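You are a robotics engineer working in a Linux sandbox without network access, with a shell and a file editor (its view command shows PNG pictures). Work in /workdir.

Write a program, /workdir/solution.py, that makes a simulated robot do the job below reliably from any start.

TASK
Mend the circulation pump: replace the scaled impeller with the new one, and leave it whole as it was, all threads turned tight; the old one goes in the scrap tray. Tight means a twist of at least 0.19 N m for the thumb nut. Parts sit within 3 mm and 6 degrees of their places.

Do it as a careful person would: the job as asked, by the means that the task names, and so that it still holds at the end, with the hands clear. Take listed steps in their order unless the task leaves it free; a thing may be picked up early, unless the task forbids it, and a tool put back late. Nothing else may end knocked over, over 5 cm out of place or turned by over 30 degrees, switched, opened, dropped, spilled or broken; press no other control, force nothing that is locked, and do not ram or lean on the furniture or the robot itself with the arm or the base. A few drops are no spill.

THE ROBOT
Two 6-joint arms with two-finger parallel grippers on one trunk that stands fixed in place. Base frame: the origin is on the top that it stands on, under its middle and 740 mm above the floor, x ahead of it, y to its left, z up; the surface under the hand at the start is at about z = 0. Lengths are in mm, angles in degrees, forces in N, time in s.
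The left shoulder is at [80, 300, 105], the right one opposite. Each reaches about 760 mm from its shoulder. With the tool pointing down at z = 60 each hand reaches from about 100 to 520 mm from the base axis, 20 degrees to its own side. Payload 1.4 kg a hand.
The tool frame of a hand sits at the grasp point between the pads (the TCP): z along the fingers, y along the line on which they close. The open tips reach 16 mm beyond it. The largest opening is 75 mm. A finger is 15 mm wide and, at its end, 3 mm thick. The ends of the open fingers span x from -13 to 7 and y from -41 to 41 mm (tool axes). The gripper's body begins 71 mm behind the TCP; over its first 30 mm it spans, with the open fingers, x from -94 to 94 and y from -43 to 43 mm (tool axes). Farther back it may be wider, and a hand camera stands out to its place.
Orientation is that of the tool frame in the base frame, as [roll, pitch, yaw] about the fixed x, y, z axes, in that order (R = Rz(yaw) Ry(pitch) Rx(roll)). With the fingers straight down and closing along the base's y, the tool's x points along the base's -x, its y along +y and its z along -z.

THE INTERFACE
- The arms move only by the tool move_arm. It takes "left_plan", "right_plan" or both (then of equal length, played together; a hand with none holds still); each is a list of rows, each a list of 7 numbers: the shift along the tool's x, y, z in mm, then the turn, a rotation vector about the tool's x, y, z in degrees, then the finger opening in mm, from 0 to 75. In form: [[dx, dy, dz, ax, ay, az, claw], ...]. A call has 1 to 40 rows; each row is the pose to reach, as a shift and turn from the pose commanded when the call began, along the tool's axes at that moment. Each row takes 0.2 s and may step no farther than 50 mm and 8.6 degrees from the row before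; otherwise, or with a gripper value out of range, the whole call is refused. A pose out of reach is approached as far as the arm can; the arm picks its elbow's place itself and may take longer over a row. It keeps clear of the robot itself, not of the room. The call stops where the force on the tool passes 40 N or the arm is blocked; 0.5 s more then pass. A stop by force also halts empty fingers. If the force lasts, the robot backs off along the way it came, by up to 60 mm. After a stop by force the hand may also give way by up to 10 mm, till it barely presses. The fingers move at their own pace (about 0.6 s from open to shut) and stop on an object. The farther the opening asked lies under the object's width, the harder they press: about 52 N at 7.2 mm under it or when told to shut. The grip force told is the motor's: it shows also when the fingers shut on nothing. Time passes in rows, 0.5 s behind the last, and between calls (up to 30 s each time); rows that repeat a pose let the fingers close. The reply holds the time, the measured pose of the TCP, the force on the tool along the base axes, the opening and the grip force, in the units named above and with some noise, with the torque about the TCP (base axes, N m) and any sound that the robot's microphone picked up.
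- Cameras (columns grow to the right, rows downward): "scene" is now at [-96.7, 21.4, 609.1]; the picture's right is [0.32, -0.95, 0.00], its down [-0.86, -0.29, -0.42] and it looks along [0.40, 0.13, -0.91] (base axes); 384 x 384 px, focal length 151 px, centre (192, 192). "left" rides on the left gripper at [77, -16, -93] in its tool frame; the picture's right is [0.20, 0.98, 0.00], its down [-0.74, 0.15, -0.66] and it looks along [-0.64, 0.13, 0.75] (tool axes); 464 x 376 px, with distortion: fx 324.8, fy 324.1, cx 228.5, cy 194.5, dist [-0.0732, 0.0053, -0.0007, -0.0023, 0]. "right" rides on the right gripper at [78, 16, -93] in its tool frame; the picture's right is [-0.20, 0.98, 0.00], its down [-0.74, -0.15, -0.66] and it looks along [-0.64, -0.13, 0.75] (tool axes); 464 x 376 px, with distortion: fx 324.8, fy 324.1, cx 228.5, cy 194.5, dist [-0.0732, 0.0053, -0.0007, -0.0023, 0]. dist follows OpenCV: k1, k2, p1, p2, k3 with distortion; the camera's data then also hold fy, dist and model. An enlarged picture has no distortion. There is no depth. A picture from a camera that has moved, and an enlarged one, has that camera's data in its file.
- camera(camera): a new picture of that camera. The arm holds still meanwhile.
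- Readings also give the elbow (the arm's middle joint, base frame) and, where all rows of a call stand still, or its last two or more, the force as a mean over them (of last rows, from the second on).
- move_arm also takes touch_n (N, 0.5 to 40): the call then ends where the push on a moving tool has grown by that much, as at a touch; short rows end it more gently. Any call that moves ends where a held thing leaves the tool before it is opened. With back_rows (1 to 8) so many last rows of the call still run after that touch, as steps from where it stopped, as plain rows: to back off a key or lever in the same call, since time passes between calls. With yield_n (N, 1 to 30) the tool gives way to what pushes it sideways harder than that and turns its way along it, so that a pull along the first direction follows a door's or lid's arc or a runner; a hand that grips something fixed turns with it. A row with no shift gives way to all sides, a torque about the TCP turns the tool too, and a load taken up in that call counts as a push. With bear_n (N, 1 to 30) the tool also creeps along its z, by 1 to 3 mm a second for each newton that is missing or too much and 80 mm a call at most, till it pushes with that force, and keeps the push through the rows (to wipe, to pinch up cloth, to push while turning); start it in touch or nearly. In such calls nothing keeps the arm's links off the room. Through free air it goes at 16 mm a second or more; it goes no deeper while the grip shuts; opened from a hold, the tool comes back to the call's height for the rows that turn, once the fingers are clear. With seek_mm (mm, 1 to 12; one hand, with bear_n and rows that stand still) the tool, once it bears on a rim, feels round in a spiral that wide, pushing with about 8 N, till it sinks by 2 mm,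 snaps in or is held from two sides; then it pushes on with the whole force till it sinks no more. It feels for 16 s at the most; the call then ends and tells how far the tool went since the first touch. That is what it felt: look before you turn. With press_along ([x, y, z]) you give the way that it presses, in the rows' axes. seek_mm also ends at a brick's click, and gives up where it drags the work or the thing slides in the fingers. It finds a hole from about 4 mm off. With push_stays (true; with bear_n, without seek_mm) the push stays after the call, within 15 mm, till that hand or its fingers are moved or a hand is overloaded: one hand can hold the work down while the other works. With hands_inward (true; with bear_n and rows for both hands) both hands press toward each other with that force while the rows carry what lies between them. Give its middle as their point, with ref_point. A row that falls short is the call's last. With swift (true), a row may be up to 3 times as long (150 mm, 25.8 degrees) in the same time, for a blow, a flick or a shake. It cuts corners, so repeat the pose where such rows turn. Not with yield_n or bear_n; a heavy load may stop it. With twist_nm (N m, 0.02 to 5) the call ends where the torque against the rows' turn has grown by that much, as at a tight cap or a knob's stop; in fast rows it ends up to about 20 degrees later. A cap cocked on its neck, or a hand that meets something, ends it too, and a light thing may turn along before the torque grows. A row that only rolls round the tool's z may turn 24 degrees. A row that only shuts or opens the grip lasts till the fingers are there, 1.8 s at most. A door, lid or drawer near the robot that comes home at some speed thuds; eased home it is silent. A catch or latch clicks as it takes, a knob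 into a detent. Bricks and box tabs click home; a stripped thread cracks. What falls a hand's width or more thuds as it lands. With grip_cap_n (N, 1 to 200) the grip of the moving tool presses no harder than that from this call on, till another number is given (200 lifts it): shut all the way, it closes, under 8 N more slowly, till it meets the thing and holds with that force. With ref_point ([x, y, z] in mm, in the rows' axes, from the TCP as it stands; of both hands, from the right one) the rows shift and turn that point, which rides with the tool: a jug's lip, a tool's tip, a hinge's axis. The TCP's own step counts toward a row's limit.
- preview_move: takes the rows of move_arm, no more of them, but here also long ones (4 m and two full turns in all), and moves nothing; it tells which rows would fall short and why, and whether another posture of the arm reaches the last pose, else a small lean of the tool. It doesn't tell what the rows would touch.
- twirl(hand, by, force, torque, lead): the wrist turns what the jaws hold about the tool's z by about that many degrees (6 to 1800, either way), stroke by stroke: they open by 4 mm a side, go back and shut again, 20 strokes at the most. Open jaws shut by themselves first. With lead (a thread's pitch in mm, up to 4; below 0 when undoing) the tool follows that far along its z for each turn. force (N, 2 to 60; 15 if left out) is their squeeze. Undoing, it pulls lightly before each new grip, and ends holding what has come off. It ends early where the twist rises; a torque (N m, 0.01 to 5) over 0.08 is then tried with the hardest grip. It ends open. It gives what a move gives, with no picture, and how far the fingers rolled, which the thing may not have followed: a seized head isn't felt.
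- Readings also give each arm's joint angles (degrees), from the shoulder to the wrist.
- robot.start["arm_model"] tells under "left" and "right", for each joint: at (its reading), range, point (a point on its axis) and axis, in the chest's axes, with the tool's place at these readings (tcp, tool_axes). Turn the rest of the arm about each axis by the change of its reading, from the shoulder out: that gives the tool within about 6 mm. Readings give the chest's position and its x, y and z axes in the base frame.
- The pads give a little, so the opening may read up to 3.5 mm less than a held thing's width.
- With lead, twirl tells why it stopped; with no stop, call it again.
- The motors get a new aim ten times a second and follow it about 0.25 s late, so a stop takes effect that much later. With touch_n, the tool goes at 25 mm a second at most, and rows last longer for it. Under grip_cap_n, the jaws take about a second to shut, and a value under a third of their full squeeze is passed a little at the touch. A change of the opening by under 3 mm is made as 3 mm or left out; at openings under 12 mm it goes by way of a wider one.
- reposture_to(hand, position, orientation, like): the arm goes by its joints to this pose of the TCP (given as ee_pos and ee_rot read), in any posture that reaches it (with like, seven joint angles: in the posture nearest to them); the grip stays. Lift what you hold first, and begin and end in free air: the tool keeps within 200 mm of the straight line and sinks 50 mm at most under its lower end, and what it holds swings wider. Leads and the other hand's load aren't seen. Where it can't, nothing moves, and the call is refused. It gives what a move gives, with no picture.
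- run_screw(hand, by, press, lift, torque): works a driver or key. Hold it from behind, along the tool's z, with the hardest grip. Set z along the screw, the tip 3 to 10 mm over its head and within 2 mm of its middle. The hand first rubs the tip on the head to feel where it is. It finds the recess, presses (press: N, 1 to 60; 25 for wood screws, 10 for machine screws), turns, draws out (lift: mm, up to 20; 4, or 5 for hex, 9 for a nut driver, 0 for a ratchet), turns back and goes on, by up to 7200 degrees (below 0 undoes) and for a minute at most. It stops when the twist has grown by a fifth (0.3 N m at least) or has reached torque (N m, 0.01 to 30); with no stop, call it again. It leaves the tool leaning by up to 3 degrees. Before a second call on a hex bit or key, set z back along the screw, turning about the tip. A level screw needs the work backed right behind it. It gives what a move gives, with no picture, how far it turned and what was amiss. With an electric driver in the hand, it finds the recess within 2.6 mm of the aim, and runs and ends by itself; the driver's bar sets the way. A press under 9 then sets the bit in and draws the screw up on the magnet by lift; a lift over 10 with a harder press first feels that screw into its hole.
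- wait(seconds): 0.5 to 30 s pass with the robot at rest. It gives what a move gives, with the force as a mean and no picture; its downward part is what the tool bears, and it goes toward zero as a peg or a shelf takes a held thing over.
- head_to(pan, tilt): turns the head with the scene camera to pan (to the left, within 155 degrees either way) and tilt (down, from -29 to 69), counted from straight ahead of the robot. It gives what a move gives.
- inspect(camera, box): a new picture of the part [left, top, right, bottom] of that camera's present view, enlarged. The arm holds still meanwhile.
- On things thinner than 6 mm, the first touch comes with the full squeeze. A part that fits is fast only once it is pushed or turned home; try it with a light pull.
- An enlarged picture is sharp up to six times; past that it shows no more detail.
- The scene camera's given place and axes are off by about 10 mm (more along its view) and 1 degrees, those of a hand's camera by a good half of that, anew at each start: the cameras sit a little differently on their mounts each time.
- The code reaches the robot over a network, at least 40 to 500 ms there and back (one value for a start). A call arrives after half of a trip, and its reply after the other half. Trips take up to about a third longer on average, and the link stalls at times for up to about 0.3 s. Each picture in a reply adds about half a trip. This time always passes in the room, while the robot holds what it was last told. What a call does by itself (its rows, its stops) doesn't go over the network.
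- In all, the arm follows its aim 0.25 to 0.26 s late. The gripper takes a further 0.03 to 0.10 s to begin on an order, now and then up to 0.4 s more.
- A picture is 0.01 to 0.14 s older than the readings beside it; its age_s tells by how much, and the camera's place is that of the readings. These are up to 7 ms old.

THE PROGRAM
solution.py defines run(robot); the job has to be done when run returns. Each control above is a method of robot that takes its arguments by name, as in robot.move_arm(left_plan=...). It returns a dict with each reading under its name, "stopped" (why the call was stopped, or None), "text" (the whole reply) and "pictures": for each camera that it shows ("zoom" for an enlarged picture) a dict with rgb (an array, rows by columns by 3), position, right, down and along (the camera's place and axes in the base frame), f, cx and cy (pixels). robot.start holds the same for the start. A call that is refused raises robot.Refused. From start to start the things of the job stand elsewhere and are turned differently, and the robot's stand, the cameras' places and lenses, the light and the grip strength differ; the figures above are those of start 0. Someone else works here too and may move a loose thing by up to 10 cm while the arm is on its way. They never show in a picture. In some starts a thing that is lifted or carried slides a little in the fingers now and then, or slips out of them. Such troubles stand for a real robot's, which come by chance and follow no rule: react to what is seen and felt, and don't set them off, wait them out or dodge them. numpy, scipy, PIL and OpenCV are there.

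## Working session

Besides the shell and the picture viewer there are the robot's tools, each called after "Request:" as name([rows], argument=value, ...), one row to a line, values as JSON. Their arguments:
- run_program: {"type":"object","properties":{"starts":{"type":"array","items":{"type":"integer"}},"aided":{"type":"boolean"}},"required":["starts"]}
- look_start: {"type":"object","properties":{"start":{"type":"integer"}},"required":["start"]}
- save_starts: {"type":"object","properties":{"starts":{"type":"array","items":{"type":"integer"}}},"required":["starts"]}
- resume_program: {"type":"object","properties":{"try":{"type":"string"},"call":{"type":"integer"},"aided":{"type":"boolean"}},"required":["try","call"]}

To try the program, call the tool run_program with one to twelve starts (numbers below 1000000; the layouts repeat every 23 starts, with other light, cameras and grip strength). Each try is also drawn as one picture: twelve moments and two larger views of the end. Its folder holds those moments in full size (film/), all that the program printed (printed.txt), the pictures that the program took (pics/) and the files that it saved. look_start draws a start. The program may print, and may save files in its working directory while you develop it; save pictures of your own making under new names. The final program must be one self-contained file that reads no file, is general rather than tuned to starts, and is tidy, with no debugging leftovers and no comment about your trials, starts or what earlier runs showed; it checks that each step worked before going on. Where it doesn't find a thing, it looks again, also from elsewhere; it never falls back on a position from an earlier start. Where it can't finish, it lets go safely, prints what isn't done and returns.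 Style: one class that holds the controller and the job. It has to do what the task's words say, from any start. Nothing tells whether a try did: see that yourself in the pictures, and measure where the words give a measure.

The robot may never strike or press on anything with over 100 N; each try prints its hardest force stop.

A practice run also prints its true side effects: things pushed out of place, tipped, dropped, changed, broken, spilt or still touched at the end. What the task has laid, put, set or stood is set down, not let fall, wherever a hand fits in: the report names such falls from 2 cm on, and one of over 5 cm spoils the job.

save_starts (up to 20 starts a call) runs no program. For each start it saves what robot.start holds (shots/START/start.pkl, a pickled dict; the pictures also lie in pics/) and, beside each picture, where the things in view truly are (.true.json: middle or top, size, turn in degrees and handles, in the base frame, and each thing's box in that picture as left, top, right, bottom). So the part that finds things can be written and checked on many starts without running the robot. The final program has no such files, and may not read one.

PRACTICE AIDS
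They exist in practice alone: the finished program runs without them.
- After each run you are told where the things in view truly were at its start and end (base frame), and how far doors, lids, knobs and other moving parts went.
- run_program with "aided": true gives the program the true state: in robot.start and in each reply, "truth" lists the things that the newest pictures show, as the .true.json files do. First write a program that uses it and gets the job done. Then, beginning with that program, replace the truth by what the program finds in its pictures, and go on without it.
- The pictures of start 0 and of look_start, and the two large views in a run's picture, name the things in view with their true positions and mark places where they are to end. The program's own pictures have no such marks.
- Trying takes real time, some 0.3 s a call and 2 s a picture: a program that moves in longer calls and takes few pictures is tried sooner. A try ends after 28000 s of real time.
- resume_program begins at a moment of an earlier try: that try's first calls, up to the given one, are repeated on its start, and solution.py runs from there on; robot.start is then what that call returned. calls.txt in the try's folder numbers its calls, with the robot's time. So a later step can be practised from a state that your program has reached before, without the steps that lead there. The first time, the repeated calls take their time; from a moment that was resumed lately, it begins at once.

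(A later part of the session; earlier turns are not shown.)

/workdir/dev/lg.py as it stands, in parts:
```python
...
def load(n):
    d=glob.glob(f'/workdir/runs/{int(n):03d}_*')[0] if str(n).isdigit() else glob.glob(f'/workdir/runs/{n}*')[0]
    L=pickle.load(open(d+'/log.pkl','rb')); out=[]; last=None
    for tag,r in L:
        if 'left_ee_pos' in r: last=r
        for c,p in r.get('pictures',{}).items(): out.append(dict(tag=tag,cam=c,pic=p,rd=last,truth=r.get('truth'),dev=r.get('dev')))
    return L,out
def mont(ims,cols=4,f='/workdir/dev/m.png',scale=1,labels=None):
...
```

```bash
cd /workdir; cat dev/core.py
```

```text
import pickle
import cv2
import numpy as np
from scipy.spatial.transform import Rotation

inv = np.linalg.inv
norm = np.linalg.norm


def rot(v):
    """Rotation matrix of a rotation vector in degrees."""
    return cv2.Rodrigues(np.radians(np.asarray(v, float)))[0]


def frame(p=(0, 0, 0), R=None):
    T = np.eye(4)
    T[:3, 3] = p
    if R is not None:
        T[:3, :3] = R
    return T


def turn(x=0, y=0, z=0):
    return frame(R=rot([x, y, z]))


def pose_of(x):
    """Pose from a shift and a rotation vector."""
    return frame(x[:3], rot(x[3:6]))


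def vec_of(T):
    """Shift and rotation vector of a pose."""
    return np.r_[T[:3, 3], np.degrees(Rotation.from_matrix(T[:3, :3]).as_rotvec())]


def apply(T, P):
    return np.asarray(P, float) @ T[:3, :3].T + T[:3, 3]


def wrap(a, period=360):
    return (a + period / 2) % period - period / 2


def tube(x, y, r_in, r_out, z0, z1, edges=""):
    return ("tube", x, y, r_in, r_out, z0, z1, edges)


def box(x0, x1, y0, y1, z0, z1, edges=""):
    return ("box", x0, x1, y0, y1, z0, z1, edges)


def moved(shape, x, z):
    """A shape of tubes, shifted along x and z."""
    return [tube(s[1] + x, s[2], s[3], s[4], s[5] + z, s[6] + z, s[7]) for s in shape]


DOWN = frame(R=np.diag([-1.0, 1.0, -1.0]))
STUD = 68.0
PAD = np.array([-1.0, 0.0, 10.0])
FINGER = np.array([[-37.06, 1.39, -20.86], [-7.4, -0.04, 14.83], [4.68, 0.25, 15.85],
                   [5.65, 2.69, 15.78], [5.78, 7.48, -11.83], [5.91, 13.21, -25.86]])
NUT = [tube(0, 0, 3, 12.65, 1, 16, "ois")]
COVER = [tube(0, 0, 11.9, 16, 101, 129, "ois"), tube(0, 0, 0, 37.9, 82, 101, "o"),
         box(-60, 60, -8.2, 8.2, 82, 92, "x"), tube(STUD, 0, 3.5, 10, 82, 101), tube(-STUD, 0, 3.5, 10, 82, 101)]
BODY = [box(-85, 85, -55, 55, 0, 4.5, "xy"), tube(0, 0, 0, 42, 4, 81), box(-78, 78, -10, 10, 60, 81)]
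RAY = np.r_[0:12:0.8, 12:40:2, 40:130:3]


class Job:
    def __init__(self, robot):
        self.robot = robot
        self.state = robot.start
        self.log, self.marks, self.ncalls = [], {}, 0
        self.truth = {}
        self.note(robot.start, "start")
        model = robot.start["arm_model"]["left"]
        chest = np.array(robot.start["chest position"])
        joints = [0, 1, 3, 4, 5, 6]
        self.q_at = np.array(model["at"])[joints]
        self.limits = np.array(model["range"])[joints]
        self.points = np.array(model["point"])[joints] + chest
        axes = np.array(model["axis"])[joints]
        self.axes = axes / norm(axes, axis=1)[:, None]
        self.home = frame(model["tcp"] + chest, Rotation.from_matrix(np.array(model["tool_axes"]).T).as_matrix())
        self.base = self.points[0, :2]
        self.offsets = np.zeros(6)
        self.fix = np.eye(4)
        self.command = self.reading()
        self.opening = 75.0
        self.mount = inv(self.camera_pose(robot.start["pictures"]["left"])) @ self.reading()
        self.sightings = []

    # ---- dev
    def note(self, r, tag):
        if "truth" in r:
            k = 0
            for t in r["truth"]:
                n = t["name"]
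                if n == "thumb nut":
                    n = "nut%d" % k
                    k += 1
                self.truth[n] = t
        self.log.append((tag, {k: v for k, v in r.items() if k != "text"}))

    def show(self, tag=""):
        r = self.state
        extra = [f"{k}: {v}" for k, v in r.items() if not (k.startswith(("left_", "right_", "chest", "head", "left joints", "right joints")) or k in ("t", "text", "stopped", "pictures", "truth", "arm_model"))]
        print(tag, r["t"], self.tool()[:3, 3].round(1), "F", r["left_force"], "M", r["left_moment"], "w", r["left_gripper_width"], r["left_gripper_force"], "q", self.joints().round(), r["stopped"] or "", extra or "")

    def checkpoint(self, name):
        state = {k: v for k, v in self.__dict__.items() if k not in ("robot", "log", "state", "marks")}
        self.marks[name] = pickle.dumps(state)
        print("checkpoint", name, self.ncalls, self.state["t"])

    @classmethod
    def resume(cls, robot, blob):
        import base64, zlib
        self = cls.__new__(cls)
        self.__dict__.update(pickle.loads(zlib.decompress(base64.b64decode(blob))))
        self.robot, self.log, self.marks = robot, [], {}
        self.state = robot.start
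        if "left_ee_pos" not in robot.start:
            self.state = self.last
        return self

    def tr(self, *names):
        print("   truth", [(n, self.truth[n]["centre"], self.truth[n]["yaw"], self.truth[n].get("tilt")) for n in names if n in self.truth])

    def save(self):
        for _, r in self.log:
            for p in r.get("pictures", {}).values():
                for k in [k for k in p if k.startswith("_")]:
                    del p[k]
        pickle.dump(self.log, open("log.pkl", "wb"))
        pickle.dump(self.marks, open("marks.pkl", "wb"))

    # ---- kinematics
    def fk(self, q, jacobian=False):
        T = np.eye(4)
        lines = []
        for point, axis, angle in zip(self.points, self.axes, q - self.q_at):
            lines.append((apply(T, point), T[:3, :3] @ axis))
            R = rot(axis * angle)
            T = T @ frame(point - R @ point, R)
        T = T @ self.home
        if not jacobian:
            return T
        at, along = np.array(lines).transpose(1, 0, 2)
        return T, np.vstack([np.radians(np.cross(along, T[:3, 3] - at)).T, along.T])

    def ik(self, T, q):
        """Joint angles for a pose, and whether they were found."""
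        q = q.copy()
        for _ in range(40):
            F, J = self.fk(q, True)
            error = np.r_[T[:3, 3] - F[:3, 3], vec_of(frame(R=T[:3, :3] @ F[:3, :3].T))[3:]]
            if np.abs(error).max() < 0.01:
                return q, True
            step = np.linalg.solve(J.T @ J + 1e-4 * np.eye(6), J.T @ error)
            q += step * min(1, 20 / np.abs(step).max())
        return q, False

    def joints(self):
        return np.array(self.state["left_joint angles"])[[0, 1, 3, 4, 5, 6]]

    def reading(self):
        R = Rotation.from_euler("xyz", self.state["left_ee_rot"], degrees=True).as_matrix()
        return frame(self.state["left_ee_pos"], R)

    def corrected(self, q, read, offsets):
        return self.fk(q + offsets) @ inv(self.fk(q)) @ read

    def tool(self):
        """Where the tool truly is."""
        return self.fix @ self.corrected(self.joints(), self.reading(), self.offsets)

    def azimuth(self, p):
        return np.degrees(np.arctan2(p[1] - self.base[1], p[0] - self.base[0]))

    def radius(self, p):
        return norm(p[:2] - self.base)

    def hand_pose(self, p, spin=0, tilt=0, lean=0):
        """Pads at p, spun about the vertical, tilted about the closing axis, leaning outward."""
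        return frame(p) @ turn(z=self.azimuth(p)) @ turn(y=-lean) @ turn(z=spin) @ turn(y=-tilt) @ DOWN @ frame(-PAD)

    def posture(self, T):
        """Motor angles for a true pose, and their least distance from a limit."""
        seed = np.array([-self.azimuth(T[:3, 3]), 15, 90, 70, 90, 0.0])
        seed[5] = wrap(np.degrees(np.arctan2(-T[0, 1], T[1, 1])) + seed[0])
        q, found = self.ik(inv(self.fix) @ T, seed)
        q -= self.offsets
        margin = min((q - self.limits[:, 0]).min(), (self.limits[:, 1] - q).min())
        return q, margin if found else -99.0

    # ---- motion
    def call(self, name, **arguments):
        reply = getattr(self.robot, name)(**arguments)
        self.note(reply, (name, {k: (v[-1] if k.endswith("plan") else v) for k, v in arguments.items()}))
        if "left_ee_pos" in reply:
            self.state = reply
            self.last = {k: v for k, v in reply.items() if k != "pictures"}
        self.ncalls += 1
        return reply

    def follow(self, steps, opening=None, hold=1, **options):
        """Plays true poses as rows; a number among them is a row that sets the fingers.

        Returns why the arm stopped early, if it did.
        """
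        self.opening = self.opening if opening is None else opening
        q = self.joints() + self.offsets
        aim, plan = self.command, []
        for step in steps:
            if np.isscalar(step):
                self.opening = step
            else:
                q = self.ik(inv(self.fix) @ step, q)[0]
                aim = self.fk(q - self.offsets)
            plan.append((aim, self.opening))
        plan += plan[-1:] * hold
        while plan:
            part, plan = plan[:40], plan[40:]
            rows = [[*map(float, vec_of(inv(self.command) @ T)), float(opening)] for T, opening in part]
            reply = self.call("move_arm", left_plan=rows, **options)
            short = any("out of reach" in key for key in reply)
            self.command = self.reading() if reply["stopped"] or short else part[-1][0]
            if reply["stopped"]:
                return reply["stopped"]
        return None

    def line(self, A, B, step=25.0, swing=6.0):
        x = vec_of(inv(A) @ B)
        n = int(max(1, np.ceil(norm(x[:3]) / step), np.ceil(norm(x[3:]) / swing)))
        return [A @ pose_of(x * k / n) for k in range(1, n + 1)]

    def go(self, T, step=25.0, **options):
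        return self.follow(self.line(self.tool(), T, step), **options)

    def settle(self, T, within=0.6, tries=4, **options):
        """Goes to a pose in free air and works off what friction leaves over."""
        stopped = self.go(T, **options)
        for _ in range(tries):
            miss = vec_of(inv(self.tool()) @ T)
            if stopped or (norm(miss[:3]) < within and norm(miss[3:]) < 0.5):
                break
            self.command = self.command @ pose_of(-0.6 * miss)
            stopped = self.follow([T])
        return stopped

    def grip(self, opening, rows=2, **options):
        self.opening = opening
        self.call("move_arm", left_plan=[[0, 0, 0, 0, 0, 0, float(opening)]] * rows, **options)
        return self.state["left_gripper_width"]

    # ---- vision
    @staticmethod
    def camera_pose(picture):
        axes = np.array([picture["right"], picture["down"], picture["along"]]).T
        return frame(picture["position"], Rotation.from_matrix(axes).as_matrix())

    @staticmethod
    def project(picture, X):
        z = np.maximum(X[..., 2], 1.0)
        x, y = X[..., 0] / z, X[..., 1] / z
        if "dist" in picture:
            k1, k2, p1, p2, k3 = picture["dist"]
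            r2 = np.minimum(x * x + y * y, 3)
            g = 1 + r2 * (k1 + r2 * (k2 + r2 * k3))
            x, y = x * g + 2 * p1 * x * y + p2 * (r2 + 2 * x * x), y * g + p1 * (r2 + 2 * y * y) + 2 * p2 * x * y
        return np.stack([picture["f"] * x + picture["cx"] - 0.5, picture.get("fy", picture["f"]) * y + picture["cy"] - 0.5], -1)

    def snap(self, tag="", box=None):
        if box is None:
            picture = dict(self.call("camera", camera="left")["pictures"]["left"])
        else:
            picture = dict(self.call("inspect", camera="left", box=[int(b) for b in box])["pictures"]["zoom"])
        self.log[-1][1]["dev"] = dict(tag=tag, tool=self.tool(), mount=self.mount.copy(), pump=getattr(self, "pump", None), width=self.state["left_gripper_width"])
        return self.prepare(picture, self.state["left_gripper_width"])

    def prepare(self, picture, width=None):
        image = cv2.GaussianBlur(np.sqrt(picture["rgb"].astype(np.float32) + 10) * 16, (0, 0), 0.7)
        soft = cv2.GaussianBlur(image, (0, 0), 1.2)
        gx, gy = cv2.Sobel(soft, -1, 1, 0) / 8, cv2.Sobel(soft, -1, 0, 1) / 8
        xx, xy, yy = (gx * gx).sum(2), (gx * gy).sum(2), (gy * gy).sum(2)
        hidden = np.zeros(image.shape[:2], np.uint8)
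        if width is not None:
            far = [[5.9, 30, -66], [5.9, 0, -70], [-70, 1.4, -58]]
            outline = np.vstack([FINGER, far]) + [0, width / 2, 0]
            for side in (-1, 1):
                for part in ([0, 1, 2, 3, 4, 7, 8], [4, 5, 6, 7, 8]):
                    uv = self.project(picture, apply(self.mount, outline[part] * [1, side, 1]))
                    cv2.fillConvexPoly(hidden, cv2.convexHull(np.round(uv).astype(np.int32)), 1)
            hidden = cv2.dilate(hidden, np.ones((7, 7), np.uint8))
        slant = np.stack([xx - yy, 2 * xy]) / (xx + yy + 16) * (hidden == 0)
        return dict(picture, image=image, hidden=hidden > 0, slant=slant.astype(np.float32))

    @staticmethod
    def outline(shape, eye, step):
        """Points and tangents of a shape's marked edges."""
        points, tangents = [], []

        def add_line(a, b, step):
            a, b = np.array(a, float), np.array(b, float)
            n = max(3, int(norm(b - a) / step))
            points.append(a + (np.arange(n)[:, None] + 0.5) / n * (b - a))
            tangents.append(np.tile((b - a) / norm(b - a), (n, 1)))

        for kind, a, b, c, d, z0, z1, edges in shape:
            if kind == "box":
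                if "x" in edges:
                    for y in (c, d):
                        add_line((a, y, z1), (b, y, z1), step * (2 if z1 < 10 else 1))
                if "y" in edges:
                    for x in (a, b):
                        add_line((x, c, z1), (x, d, z1), step * (2 if z1 < 10 else 1))
                continue
            for mark, r, z in (("o", d, z1), ("i", c, z1), ("b", d, z0), ("j", c, z0)):
                if mark in edges:
                    t = np.linspace(0, 2 * np.pi, max(20, int(2 * np.pi * r / step)), endpoint=False)
                    points.append(np.c_[a + r * np.cos(t), b + r * np.sin(t), 0 * t + z])
                    tangents.append(np.c_[-np.sin(t), np.cos(t), 0 * t])
            if "s" in edges:
                toward = np.arctan2(eye[1] - b, eye[0] - a)
                spread = np.arccos(min(1, d / max(1e-6, np.hypot(eye[0] - a, eye[1] - b))))
                for t in (toward - spread, toward + spread):
                    x, y = a + d * np.cos(t), b + d * np.sin(t)
                    add_line((x, y, z0), (x, y, z1), step)
        return np.vstack(points), np.vstack(tangents)

    @staticmethod
    def inside(shape, P, margin):
        x, y, z = P[..., 0], P[..., 1], P[..., 2]
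        hit = np.zeros(x.shape, bool)
        for kind, a, b, c, d, z0, z1, _ in shape:
            level = (z > z0 + min(margin, 0)) & (z < z1 - margin)
            if kind == "box":
                hit |= level & (x > a + margin) & (x < b - margin) & (y > c + margin) & (y < d - margin)
            else:
                r2 = (x - a) ** 2 + (y - b) ** 2
                hit |= level & (r2 < (d - margin) ** 2) & (r2 >= (max(0, c + margin) ** 2 if c else 0))
        return hit

    def on_picture(self, picture, pose, P, tangents):
        """Pixels and edge normals of model points, and which of them are in view."""
        X = apply(pose, P)
        uv = self.project(picture, X)
        t = self.project(picture, apply(pose, P + 0.2 * tangents)) - uv
        t /= norm(t, axis=1)[:, None] + 1e-9
        h, w = picture["hidden"].shape
        seen = (uv > 3).all(1) & (uv < [w - 4, h - 4]).all(1) & (X[:, 2] > 20) & (norm(X[:, :2], axis=1) < 1.6 * X[:, 2])
        seen[seen] = ~picture["hidden"][uv[seen, 1].astype(int), uv[seen, 0].astype(int)]
        return uv, np.c_[t[:, 1], -t[:, 0]], seen

    def visible(self, picture, shape, pose, others=(), step=2.0):
        """Edge points of a shape that the camera sees, with their pixels and normals."""
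        eye = inv(pose)[:3, 3]
        P, tangents = self.outline(shape, eye, step)
        uv, normals, seen = self.on_picture(picture, pose, P, tangents)
        rays = eye - P[seen]
        rays = P[seen][:, None] + (rays / norm(rays, axis=1)[:, None])[:, None] * RAY[:, None]
        covered = self.inside(shape, rays, 0.3).any(1)
        for other, its_pose in others:
            covered |= self.inside(other, apply(inv(its_pose) @ pose, rays[:, 3:]), -0.7).any(1)
        seen[seen] = ~covered
        return P[seen], uv[seen], normals[seen]

    @staticmethod
    def edge_search(picture, uv, normals, reach):
        """Nearest clear edge along each normal: its pixel and its weight."""
        s = np.arange(-reach - 1, reach + 1.01, 0.5)
        along = np.c_[-normals[:, 1], normals[:, 0]]
        profile = 0
        for k in (-1.3, 0, 1.3):
            q = (uv[:, None] + normals[:, None] * s[:, None] + k * along[:, None]).astype(np.float32)
            profile = profile + cv2.remap(picture["image"], q[..., 0], q[..., 1], cv2.INTER_LINEAR, borderMode=cv2.BORDER_REPLICATE) / 3
        g = norm(profile[:, 4:] - profile[:, :-4], axis=2) / 2
        s = s[3:-3]
        before, here, after = g[:, :-2], g[:, 1:-1], g[:, 2:]
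        merit = np.where((here >= before) & (here > after), np.sqrt(np.minimum(here, 25)) * np.exp(-(s / reach) ** 2), 0)
        at = np.arange(len(uv)), merit.argmax(1)
        shift = s[at[1]] + 0.25 * (before[at] - after[at]) / np.minimum(before[at] - 2 * here[at] + after[at], -1e-6)
        weight = np.clip((here[at] - 1.5) / 6, 0, 1) * (merit[at] > 0)
        return uv + normals * np.clip(shift, -reach, reach)[:, None], weight

    @staticmethod
    def slide(picture, uv, normals, reach):
        """How well the edges agree with the picture, for every shift within reach."""
        slant = np.pad(picture["slant"], ((0, 0), (reach, reach), (reach, reach)))
        size = 2 * reach + 1
        score = np.zeros((size, size), np.float32)
        for (u, v), (nx, ny) in zip(np.round(uv).astype(int), normals.astype(np.float32)):
            score += slant[0, v:v + size, u:u + size] * (nx * nx - ny * ny) + slant[1, v:v + size, u:u + size] * (2 * nx * ny)
        return score / max(1, len(uv))

    def refine(self, picture, sample, prior, spread, start=None, reaches=(6, 4, 3, 2, 2)):
        """Fits a pose to the edges. sample(pose) gives points, pixels and normals.

        prior is the expected pose and spread its uncertainty along and about its own axes.
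        Returns the pose, the share of points that lie on an edge, and the pose's uncertainty.
        """
        x = np.zeros(6) if start is None else vec_of(inv(prior) @ start)
        stiffness = np.asarray(spread, float) ** -2
        for reach in reaches:
            P, uv, normals = sample(prior @ pose_of(x))
            if len(P) < 12:
                return prior, 0.0, np.asarray(spread, float)
            found, weight = self.edge_search(picture, uv, normals, reach)

            def misses(x):
                return ((self.project(picture, apply(prior @ pose_of(x), P)) - found) * normals).sum(1)

            for _ in range(3):
                r = misses(x)
                J = np.stack([(misses(x + 1e-3 * e) - r) / 1e-3 for e in np.eye(6)], 1)
                w = weight / (1 + (4 * r / reach) ** 2) ** 1.5 / 0.6 ** 2
                H = J.T @ (J * w[:, None]) + np.diag(stiffness)
                x = x - np.linalg.solve(H, J.T @ (w * r) + x * stiffness)
        share = np.mean((np.abs(misses(x)) < 0.8) & (weight > 0.15))
        return prior @ pose_of(x), share, np.sqrt(np.diag(inv(H)))

    def locate(self, picture, shape, pose, centre, spread, others=(), reach=0, depths=(0,), yaws=(0,), keep=3):
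        """Pose of a shape in the camera's frame, searched for around the expected one."""
        centre = frame(centre)

        def sample(T, step=2.0):
            P, uv, normals = self.visible(picture, shape, T @ inv(centre), others, step)
            return P - centre[:3, 3], uv, normals

        prior = pose @ centre
        starts = []
        for depth in depths if reach else ():
            for yaw in yaws:
                T = frame(prior[:3, 3] / norm(prior[:3, 3]) * depth) @ prior @ turn(z=yaw)
                P, uv, normals = sample(T, 3.0)
                if len(P) >= 12:
                    score = self.slide(picture, uv, normals, reach)
                    v, u = np.unravel_index(score.argmax(), score.shape)
                    starts.append((score.max(), frame(np.array([u - reach, v - reach, 0]) * T[2, 3] / picture["f"]) @ T))
        starts = [T for _, T in sorted(starts, key=lambda s: -s[0])[:keep]] or [prior]
        T, share, doubt = max((self.refine(picture, sample, prior, spread, T) for T in starts), key=lambda fit: fit[1])
        return T @ inv(centre), share, doubt

    def finger_edges(self, width):
        points, tangents = [], []
        for side in (-1, 1):
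            for k, count in enumerate((20, 8, 2, 14, 20)):
                if k < 2 and side < 0 and width < 45:
                    continue
                edge = FINGER[k + 1] - FINGER[k]
                u = np.linspace(0.1, 0.9, count) if count > 2 else np.array([0.35, 0.6])
                points.append((FINGER[k] + u[:, None] * edge + [0, width / 2, 0]) * [1, side, 1])
                tangents.append(np.tile(edge / norm(edge) * [1, side, 1], (count, 1)))
        return np.vstack(points), np.vstack(tangents)

    def fit_mount(self, picture, width):
        """The tool's pose in the camera's frame, from the outline of the empty fingers."""
        picture = self.prepare(picture)
        P, tangents = self.finger_edges(width)

        def sample(T):
            uv, normals, seen = self.on_picture(picture, T, P, tangents)
            return P[seen], uv[seen], normals[seen]

        told = inv(self.camera_pose(picture)) @ self.reading()
        starts = []
        for depth in range(-20, 21, 4):
            T = frame([0, 0, depth]) @ told
            score = self.slide(picture, *sample(T)[1:], 40)
            v, u = np.unravel_index(score.argmax(), score.shape)
            starts.append((score.max(), frame(np.array([u - 40, v - 40, 0]) * T[2, 3] / picture["f"]) @ T))
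        starts.sort(key=lambda s: -s[0])
        return max((self.refine(picture, sample, told, [12, 12, 12, 0.6, 0.6, 0.6], T) for _, T in starts[:3]), key=lambda fit: fit[1])

    def learn(self, seen):
        """Takes a sighting of the true tool pose: refits the joint offsets and keeps the rest as a fix."""
        self.sightings.append((self.joints(), self.reading(), inv(self.pump) @ seen))
        recent = self.sightings[:4] + self.sightings[4:][-10:]
        x = np.r_[self.offsets, 0, 0, 0]

        def misses(x):
            pump = self.pump @ pose_of([x[6], x[7], 0, 0, 0, x[8]])
            out = [x[:6] / [1.0, 1.0, 1.5, 2.5, 2.5, 2.5], x[6:] / 30]
            for q, read, relative in recent:
                out.append(vec_of(inv(self.corrected(q, read, x[:6])) @ pump @ relative) / [0.8, 0.8, 0.8, 0.25, 0.25, 0.25])
            return np.concatenate(out)

        for _ in range(2):
            r = misses(x)
            J = np.stack([(misses(x + 1e-2 * e) - r) / 1e-2 for e in np.eye(9)], 1)
            x = x - np.linalg.lstsq(J, r, rcond=None)[0]
        self.offsets = x[:6]
        self.pump = self.pump @ pose_of([x[6], x[7], 0, 0, 0, x[8]])
        q, read, relative = self.sightings[-1]
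        self.fix = self.pump @ relative @ inv(self.corrected(q, read, self.offsets))
```

```bash
cd /workdir; cat dev/x0.py dev/e5.py dev/build.py dev/lg.py dev/ba2.py
```

```text
class X(Job):
    def see(self,shape,wide=False,tag='',others=()):
        pic=self.snap(tag); pose=self.mount@inv(self.tool())@self.pump
        k=dict(reach=50,depths=(-10,-5,0,5,10),yaws=(-3,0,3),keep=4) if wide else dict(reach=10,depths=(-2,0,2),keep=2)
        T,share,doubt=self.locate(pic,shape,pose,(0,0,100),[15,15,15,4,4,4] if wide else [3,3,3,.7,.7,.7],others,**k)
        print('see',tag,vec_of(inv(pose@frame((0,0,100)))@T@frame((0,0,100))).round(2),round(share,2),doubt.round(2))
        if share>.5: self.learn(self.pump@inv(T)@self.mount)
        return pic
    def begin(self):
        p=self.tool()[:3,3]
        self.go(self.hand_pose([p[0],p[1],130])); self.go(self.hand_pose([p[0],p[1],175],0,12))
        T,share,d=self.fit_mount(self.snap('mount'),75); print('mount',vec_of(T@inv(self.mount)).round(2),share,d.round(2)); self.mount=T
        self.call('camera',camera='scene')
        t=self.truth['pump cover']; self.pump=frame([*t['centre'][:2],0])@turn(z=t['yaw'])
        self.whole=COVER+BODY+moved(NUT,STUD,101)+moved(NUT,-STUD,101)
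        c=self.pump[:3,3]
        for spin in (0,50,-50):
            self.go(self.hand_pose([c[0],c[1],158],spin,0,3)); self.see(self.whole,spin==0,'first')
        print('offsets',self.offsets.round(2),vec_of(self.pump).round(1))
def run(robot):
    j=X(robot)
    try:
        j.begin()
        H=j.hand_pose
        def park(p,z,op):
            j.go(H([*p,150],0,0,4)); j.go(H([*p,z+14]),step=40); j.snap('park')
            print(j.go(H([*p,z-5]),step=5,touch_n=4)); j.show('down')
            j.follow([op]); j.go(H([*p,z+35]),step=15); j.snap('parked'); j.go(H([*p,150],0,0,4),step=40)
        nuts={-1:101,1:101}
        for side,spot in((-1,(300,400)),(1,(300,470))):
            n=lambda z,s=0: H(apply(j.pump,[side*STUD,0,z]),s)
            shape=COVER+BODY+sum([moved(NUT,k*STUD,z) for k,z in nuts.items()],[])
            j.go(n(152),opening=44)
            j.settle(n(128)); j.see(shape,tag='over2')
            j.settle(n(110.5),step=8); j.see(shape,tag='at'); j.show()
            z=110.5; at=0
            for k in range(11):
                st=[n(z,s) for s in np.linspace(at,-115,11 if at else 6)[1:]]; st+=[st[-1],20]
                dz=.64 if k<9 else .2
                st+=[n(z+dz*i/10,-115+23*i) for i in range(1,11)]; st+=[st[-1]]+([36] if k<10 else []); z+=dz; at=115
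                j.follow(st,swift=True,hold=0)
            j.show('unscrewed'); j.tr('nut0','nut1','pump motor'); del nuts[side]
            j.follow([n(z+d,115) for d in(3,6,10,15,25)]); j.show('lifted'); j.snap('lifted'); j.tr('nut0','nut1')
            j.follow([n(145,s) for s in np.linspace(115,0,15)]); j.see(COVER+BODY,tag='held')
            park(spot,4+9.5,44)
        j.checkpoint('nuts')
        n=lambda z,s=0,t=0,dx=0: H(apply(j.pump,[0,0,z])+j.hand_pose(j.pump[:3,3])[:3,0]*dx,s,t)
        for s in(60,-60,0):
            j.go(n(155,s),opening=60); j.see(COVER+BODY,tag='nonuts')
        j.settle(n(116),step=10); j.see(COVER+BODY,tag='at'); j.follow([24]); j.show('grip'); j.see(COVER+BODY,tag='gripped')
        j.follow([n(z) for z in(118,121,125,130,135,140,145,150,155,160)]); j.show('lifted'); j.snap('cover'); j.tr('pump cover','guide ring','pump motor')
        j.go(H([400,380,165],0,0,12))
        j.go(H([400,380,50])); j.snap('park'); print(j.go(H([400,380,30]),step=5,touch_n=4)); j.show('down'); j.tr('pump cover')
        j.follow([60]); j.go(H([400,380,75]),step=15); j.snap('parked'); j.go(H([350,300,150],0,0,6))
        j.checkpoint('cover')
        for z,s,dx in((150,0,0),(130,0,-20),(130,60,0),(130,-60,0),(130,110,0),(125,0,15)):
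            j.go(n(z,s,0,dx),opening=75); j.snap('ring')
        j.call('inspect',camera='scene',box=[153,150,217,214])
        j.settle(n(110)); j.settle(n(91),step=8); j.snap('at'); j.follow([53]); j.show('grip'); j.snap('gripped')
        j.follow([n(z) for z in(93,96,100,105,115,130,145)]); j.show('lifted'); j.snap('ringheld'); j.tr('guide ring','scaled impeller','pump motor')
        park((200,420),4+12,75)
        j.checkpoint('ring')
        for z,s,dx in((150,0,0),(130,0,-20),(130,60,0),(130,-60,0),(130,110,0),(125,0,15)):
            j.go(n(z,s,0,dx),opening=75); j.snap('imp')
        j.settle(n(110),opening=36); j.snap('imp',[120,30,352,218]); j.settle(n(90),step=8); j.snap('at'); j.follow([8]); j.show('grip'); j.snap('gripped')
        j.follow([n(z) for z in(92,95,99,104,110,120,130,145)]); j.show('lifted'); j.snap('impheld'); j.tr('scaled impeller','pump motor')
        park((220,-20),22,40)
        j.checkpoint('imp')
        for z,s,dx in((150,0,0),(130,0,-20),(130,60,0),(130,-60,0),(130,110,0),(125,0,15),(125,-110,25)):
            j.go(n(z,s,0,dx),opening=75); j.snap('empty')
        j.call('inspect',camera='scene',box=[153,150,217,214])
    finally: j.save()
import sys,glob,pickle,base64,zlib
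src=''.join(open(f'/workdir/dev/{n}.py').read()+'\n' for n in sys.argv[1].split('+'))
blob=None
if len(sys.argv)>2:
    d=glob.glob(f'/workdir/runs/{sys.argv[2]}*')[0];m=pickle.load(open(d+'/marks.pkl','rb'))[sys.argv[3]]
    print(d.split('/')[-1],'call',pickle.loads(m)['ncalls']);blob=base64.b64encode(zlib.compress(m)).decode()
open('/workdir/solution.py','w').write(src+f'\nBLOB={blob!r}\n')
import pickle,glob,cv2,numpy as np,sys
def load(n):
    d=glob.glob(f'/workdir/runs/{int(n):03d}_*')[0] if str(n).isdigit() else glob.glob(f'/workdir/runs/{n}*')[0]
    L=pickle.load(open(d+'/log.pkl','rb')); out=[]; last=None
    for tag,r in L:
        if 'left_ee_pos' in r: last=r
        for c,p in r.get('pictures',{}).items(): out.append(dict(tag=tag,cam=c,pic=p,rd=last,truth=r.get('truth'),dev=r.get('dev')))
    return L,out
def mont(ims,cols=4,f='/workdir/dev/m.png',scale=1,labels=None):
    ims=[np.ascontiguousarray(cv2.resize(i,None,fx=scale,fy=scale,interpolation=cv2.INTER_AREA if scale<1 else cv2.INTER_CUBIC)) for i in ims]
    h=max(i.shape[0] for i in ims);w=max(i.shape[1] for i in ims)
    M=np.zeros((h*((len(ims)+cols-1)//cols),w*cols,3),np.uint8)
    for k,i in enumerate(ims):
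        if labels: cv2.putText(i,str(labels[k]),(3,14),0,.45,(0,255,0),1)
        M[k//cols*h:k//cols*h+i.shape[0],k%cols*w:k%cols*w+i.shape[1]]=i
    cv2.imwrite(f,M[:,:,::-1])
from vis import *
from lg import *
from core import Job,tube,box,moved
J=Job.__new__(Job)
D=dict(rn=12.65,rh=3,so=16,si=11.9,rd=37.9,zd=101,aw=8.2,za=92,px=85,py=55,pz=4.5,er=10,eh=3.5,ez=101,
 ho=38,hr=30,hc=24,zr=79,fo=42,fz=70,lr=10,lz=81,bw=8,bz=74,sr=2.9,sz=113,ar=2.5,az=90,ro=29,ri=13,uo=8,ui=3,io=21,iz=70,zs=129,hz=82)
def body(d,inner=True):
    s=[box(-d['px'],d['px'],-d['py'],d['py'],0,d['pz'],'xy'),tube(0,0,0,36,4,66),tube(0,0,35,d['fo'],60,d['fz'],'o'),
      tube(0,0,d['hr'],d['ho'],66,d['hz'],'oi'),tube(0,0,d['hc'],d['hr']+1,66,d['zr'],'i'),tube(0,0,0,d['ar'],66,d['az'],'os'),
      box(-60,-36,-d['bw'],d['bw'],64,d['bz'],'x'),box(36,60,-d['bw'],d['bw'],64,d['bz'],'x'),box(10,30,30,66,60,80),box(-20,20,30,50,20,55)]
    for k in(-68,68): s+=[tube(k,0,0,d['lr'],64,d['lz'],'os'),tube(k,0,0,d['sr'],d['lz'],d['sz'],'os')]
    return s
def cover(d): return [tube(0,0,d['si'],d['so'],d['zd'],d['zs'],'ois'),tube(0,0,12,d['rd'],82,d['zd'],'o'),box(-60,-30,-d['aw'],d['aw'],82,d['za'],'x'),box(30,60,-d['aw'],d['aw'],82,d['za'],'x')]+[tube(k,0,d['eh'],d['er'],82,d['ez'],'ois') for k in(-68,68)]
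def nuts(d): return [tube(k,0,d['rh'],d['rn'],101,117,'ois') for k in(-68,68)]
def ring(d): return [tube(0,0,d['ri'],d['ro'],79,96,'ois')]
def imp(d): return [tube(0,0,d['ui'],d['uo'],70,96,'ois'),tube(0,0,0,d['io'],68,d['iz'],'')]
SH=dict(w=lambda d:body(d)+cover(d)+nuts(d),c=lambda d:body(d)+cover(d),r=lambda d:body(d)+ring(d)+imp(d),i=lambda d:body(d)+imp(d),e=body)
if __name__=='__main__':
    L,P=load(9);P=[p for p in P if p['dev']];V=[]
    for kind,idx in(('w',[1,2,3,4]),('c',[16,17,18,19]),('r',[24,25,26,27,28,29]),('i',[35,36,37,38,39,40,42]),('e',range(47,54))):
        for i in idx:
            p=P[i];dv=p['dev'];J.mount=dv['mount'];pic=J.prepare(p['pic'],dv['width'])
            CB,sh,_=J.locate(pic,SH[kind](D),dv['mount']@inv(dv['tool'])@dv['pump'],(0,0,90),[5,5,5,2,2,2],reach=25,depths=(-3,0,3));V.append([pic,CB,SH[kind],kind])
    keys=[k for k in D if k not in('io','iz','sz')];nk=len(keys)
    for w in(6,5,4,3,2,2):
        obs=[]
        for p,CB,sh,_ in V:
            Pp,uv,n,I,cnt,ok=image_edges(p,sh(D),CB,p['hidden']);d,g=search(p,uv[ok],n[ok],w)
            obs.append((cnt,ok,uv[ok]+n[ok]*d[:,None],n[ok],np.clip((g-1.5)/6,0,1),I[ok]))
        for it in range(2):
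            H=np.eye(nk+6*len(V))*.01;g=np.zeros(len(H));R=[]
            for k,((p,CB,sh,_),(cnt,ok,q,n,wt,I)) in enumerate(zip(V,obs)):
                def f(x):
                    d=dict(D)
                    for a,b in zip(keys,x): d[a]+=b
                    C=CB@tw(x[nk:]);return ((proj(p,ap(C,edges(sh(d),inv(C)[:3,3],cnt)[0][ok]))-q)*n).sum(1)
                r=f(np.zeros(nk+6));Jc=np.stack([(f(1e-3*e)-r)/1e-3 for e in np.eye(nk+6)],1);W=wt/(1+(r/(w*.3))**2)**1.5
                ix=np.r_[:nk,nk+6*k:nk+6*k+6];H[np.ix_(ix,ix)]+=Jc.T@(Jc*W[:,None]);g[ix]+=Jc.T@(W*r);R.append(r)
            x=-np.linalg.solve(H,g)
            for a,b in zip(keys,x): D[a]+=b
            for k,v in enumerate(V): v[1]=v[1]@tw(x[nk+6*k:][:6])
    print({k:round(float(v),2) for k,v in D.items()},np.median(abs(np.concatenate(R))))
    for kind in 'wcrie':
        I=np.concatenate([o[5] for o,v in zip(obs,V) if v[3]==kind]);G=np.concatenate([(abs(r)<.8)&(o[4]>.15) for o,r,v in zip(obs,R,V) if v[3]==kind])
        print(kind,{str(i):round(float(G[I==i].mean()),1) for i in np.unique(I) if (I==i).sum()>20})
    mont([draw(V[i][0],V[i][2](D),V[i][1],V[i][0]['hidden'],2)[:440] for i in(7,10,20,24)],2)
```

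```bash
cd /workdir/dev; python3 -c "
from lg import *
L,P=load(9);P=[p for p in P if p['dev']]
print([(i,p['dev']['tag']) for i,p in enumerate(P)])
idx=[1,5,6,7,20,21,24,31,32,35,43,44]
mont([P[i]['pic']['rgb'] for i in idx],4,labels=[f'{i} '+P[i]['dev']['tag'] for i in idx])
"; ls ../runs/009_start9 ../shots/0 ../shots/0/pics; cat ../shots/0/pics/*scene.true.json
```

```text
[(0, 'mount'), (1, 'first'), (2, 'first'), (3, 'first'), (4, 'over2'), (5, 'at'), (6, 'lifted'), (7, 'held'), (8, 'park'), (9, 'parked'), (10, 'over2'), (11, 'at'), (12, 'lifted'), (13, 'held'), (14, 'park'), (15, 'parked'), (16, 'nonuts'), (17, 'nonuts'), (18, 'nonuts'), (19, 'at'), (20, 'gripped'), (21, 'cover'), (22, 'park'), (23, 'parked'), (24, 'ring'), (25, 'ring'), (26, 'ring'), (27, 'ring'), (28, 'ring'), (29, 'ring'), (30, 'at'), (31, 'gripped'), (32, 'ringheld'), (33, 'park'), (34, 'parked'), (35, 'imp'), (36, 'imp'), (37, 'imp'), (38, 'imp'), (39, 'imp'), (40, 'imp'), (41, 'imp'), (42, 'at'), (43, 'gripped'), (44, 'impheld'), (45, 'park'), (46, 'parked'), (47, 'empty'), (48, 'empty'), (49, 'empty'), (50, 'empty'), (51, 'empty'), (52, 'empty'), (53, 'empty')]
../runs/009_start9:
calls.txt
film
film.png
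log.pkl
marks.pkl
pics
printed.txt
solution.py

../shots/0:
pics
start.pkl

../shots/0/pics:
000_left.json
000_left.png
000_left.true.json
000_right.json
000_right.png
000_right.true.json
000_scene.json
000_scene.png
000_scene.true.json
{"time_s": 0.0, "things": [{"name": "pump motor", "centre": [293.0, 203.0, 57.0], "size": [170.0, 120.0, 113.0], "yaw": -136.0, "tilt": 0, "foot_top_z": [0.0, 113.0], "box": [162, 139, 197, 178]}, {"name": "new impeller", "centre": [437.0, 347.0, 18.0], "size": [42.0, 42.0, 28.0], "yaw": -122.0, "tilt": 0, "foot_top_z": [4.0, 32.0], "box": [160, 126, 168, 134]}, {"name": "pump cover", "centre": [290.0, 207.0, 105.0], "size": [156.0, 76.0, 47.0], "yaw": -136.0, "tilt": 0, "foot_top_z": [82.0, 129.0], "box": [169, 135, 187, 163]}, {"name": "thumb nut", "centre": [338.0, 254.0, 109.0], "size": [26.0, 26.0, 16.0], "yaw": -136.0, "tilt": 0, "foot_top_z": [101.0, 117.0], "box": [168, 130, 174, 136]}, {"name": "thumb nut", "centre": [241.0, 159.0, 109.0], "size": [26.0, 26.0, 16.0], "yaw": -136.0, "tilt": 0, "foot_top_z": [101.0, 117.0], "box": [181, 153, 188, 160]}, {"name": "scrap", "top": [222.0, -49.0, 4.0], "size": [134.0, 134.0], "yaw": -98.0}, {"name": "parts tray", "centre": [545.0, 351.0, 6.0], "size": [250.0, 310.0, 12.0], "yaw": -122.0, "tilt": 0, "foot_top_z": [0.0, 12.0], "box": [141, 100, 206, 144]}, {"name": "leaflet", "centre": [520.0, -95.0, 133.0], "size": [420.0, 193.0, 265.0], "yaw": -135.0, "tilt": 0, "foot_top_z": [0.0, 265.0], "box": [213, 55, 334, 180]}, {"name": "scrap tray", "centre": [222.0, -49.0, 13.0], "size": [140.0, 140.0, 25.0], "yaw": -98.0, "tilt": 0, "foot_top_z": [0.0, 25.0], "box": [209, 168, 250, 206]}]}
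```

View /workdir/dev/m.png

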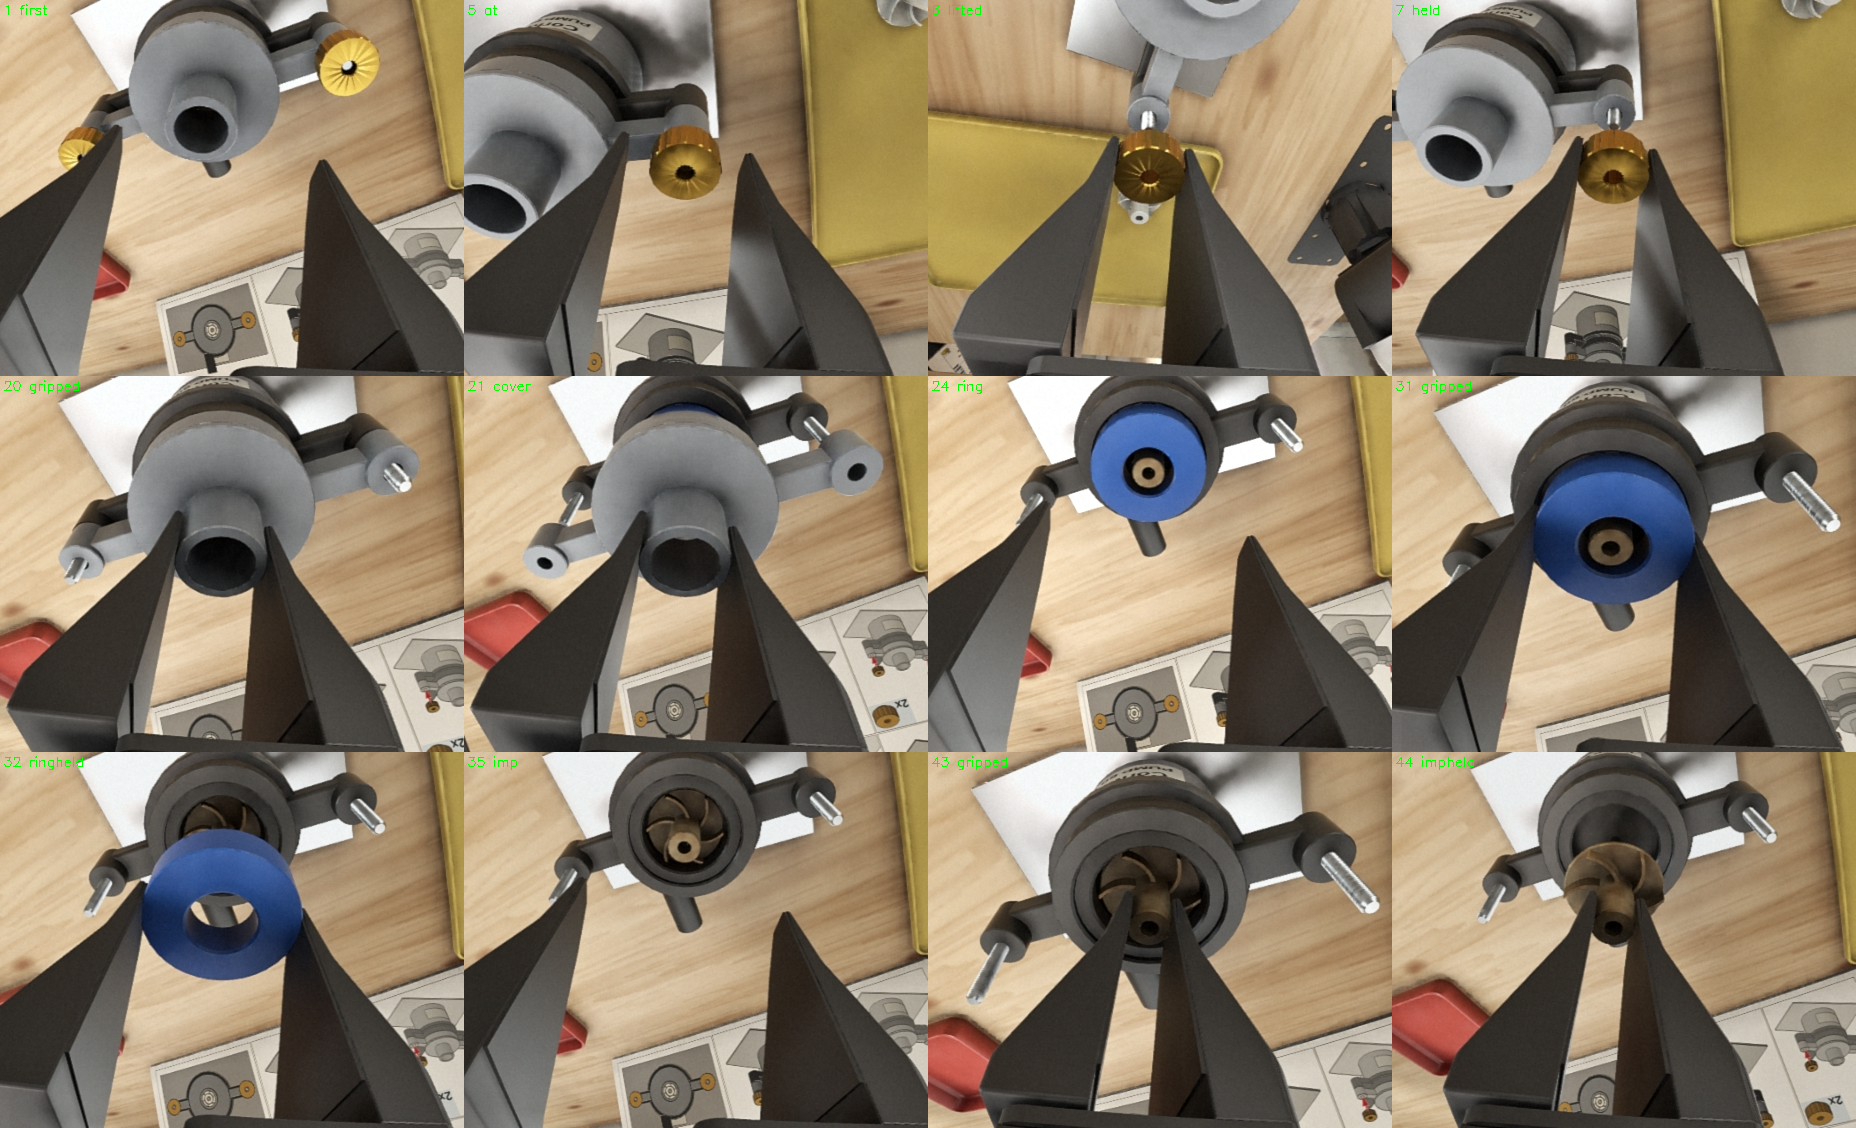

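View /workdir/start0/pics/000_scene.png

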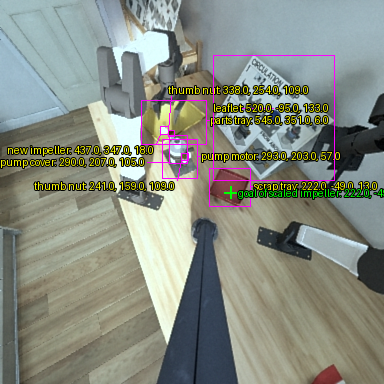

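```bash
cd /workdir/dev; python3 -c "
from lg import *
ims=[pickle.load(open(f'../shots/{i}/start.pkl','rb'))['pictures']['scene']['rgb'][20:300] for i in range(23)]
mont(ims,5,labels=list(range(23)))
"
```

```text
(no output)
```

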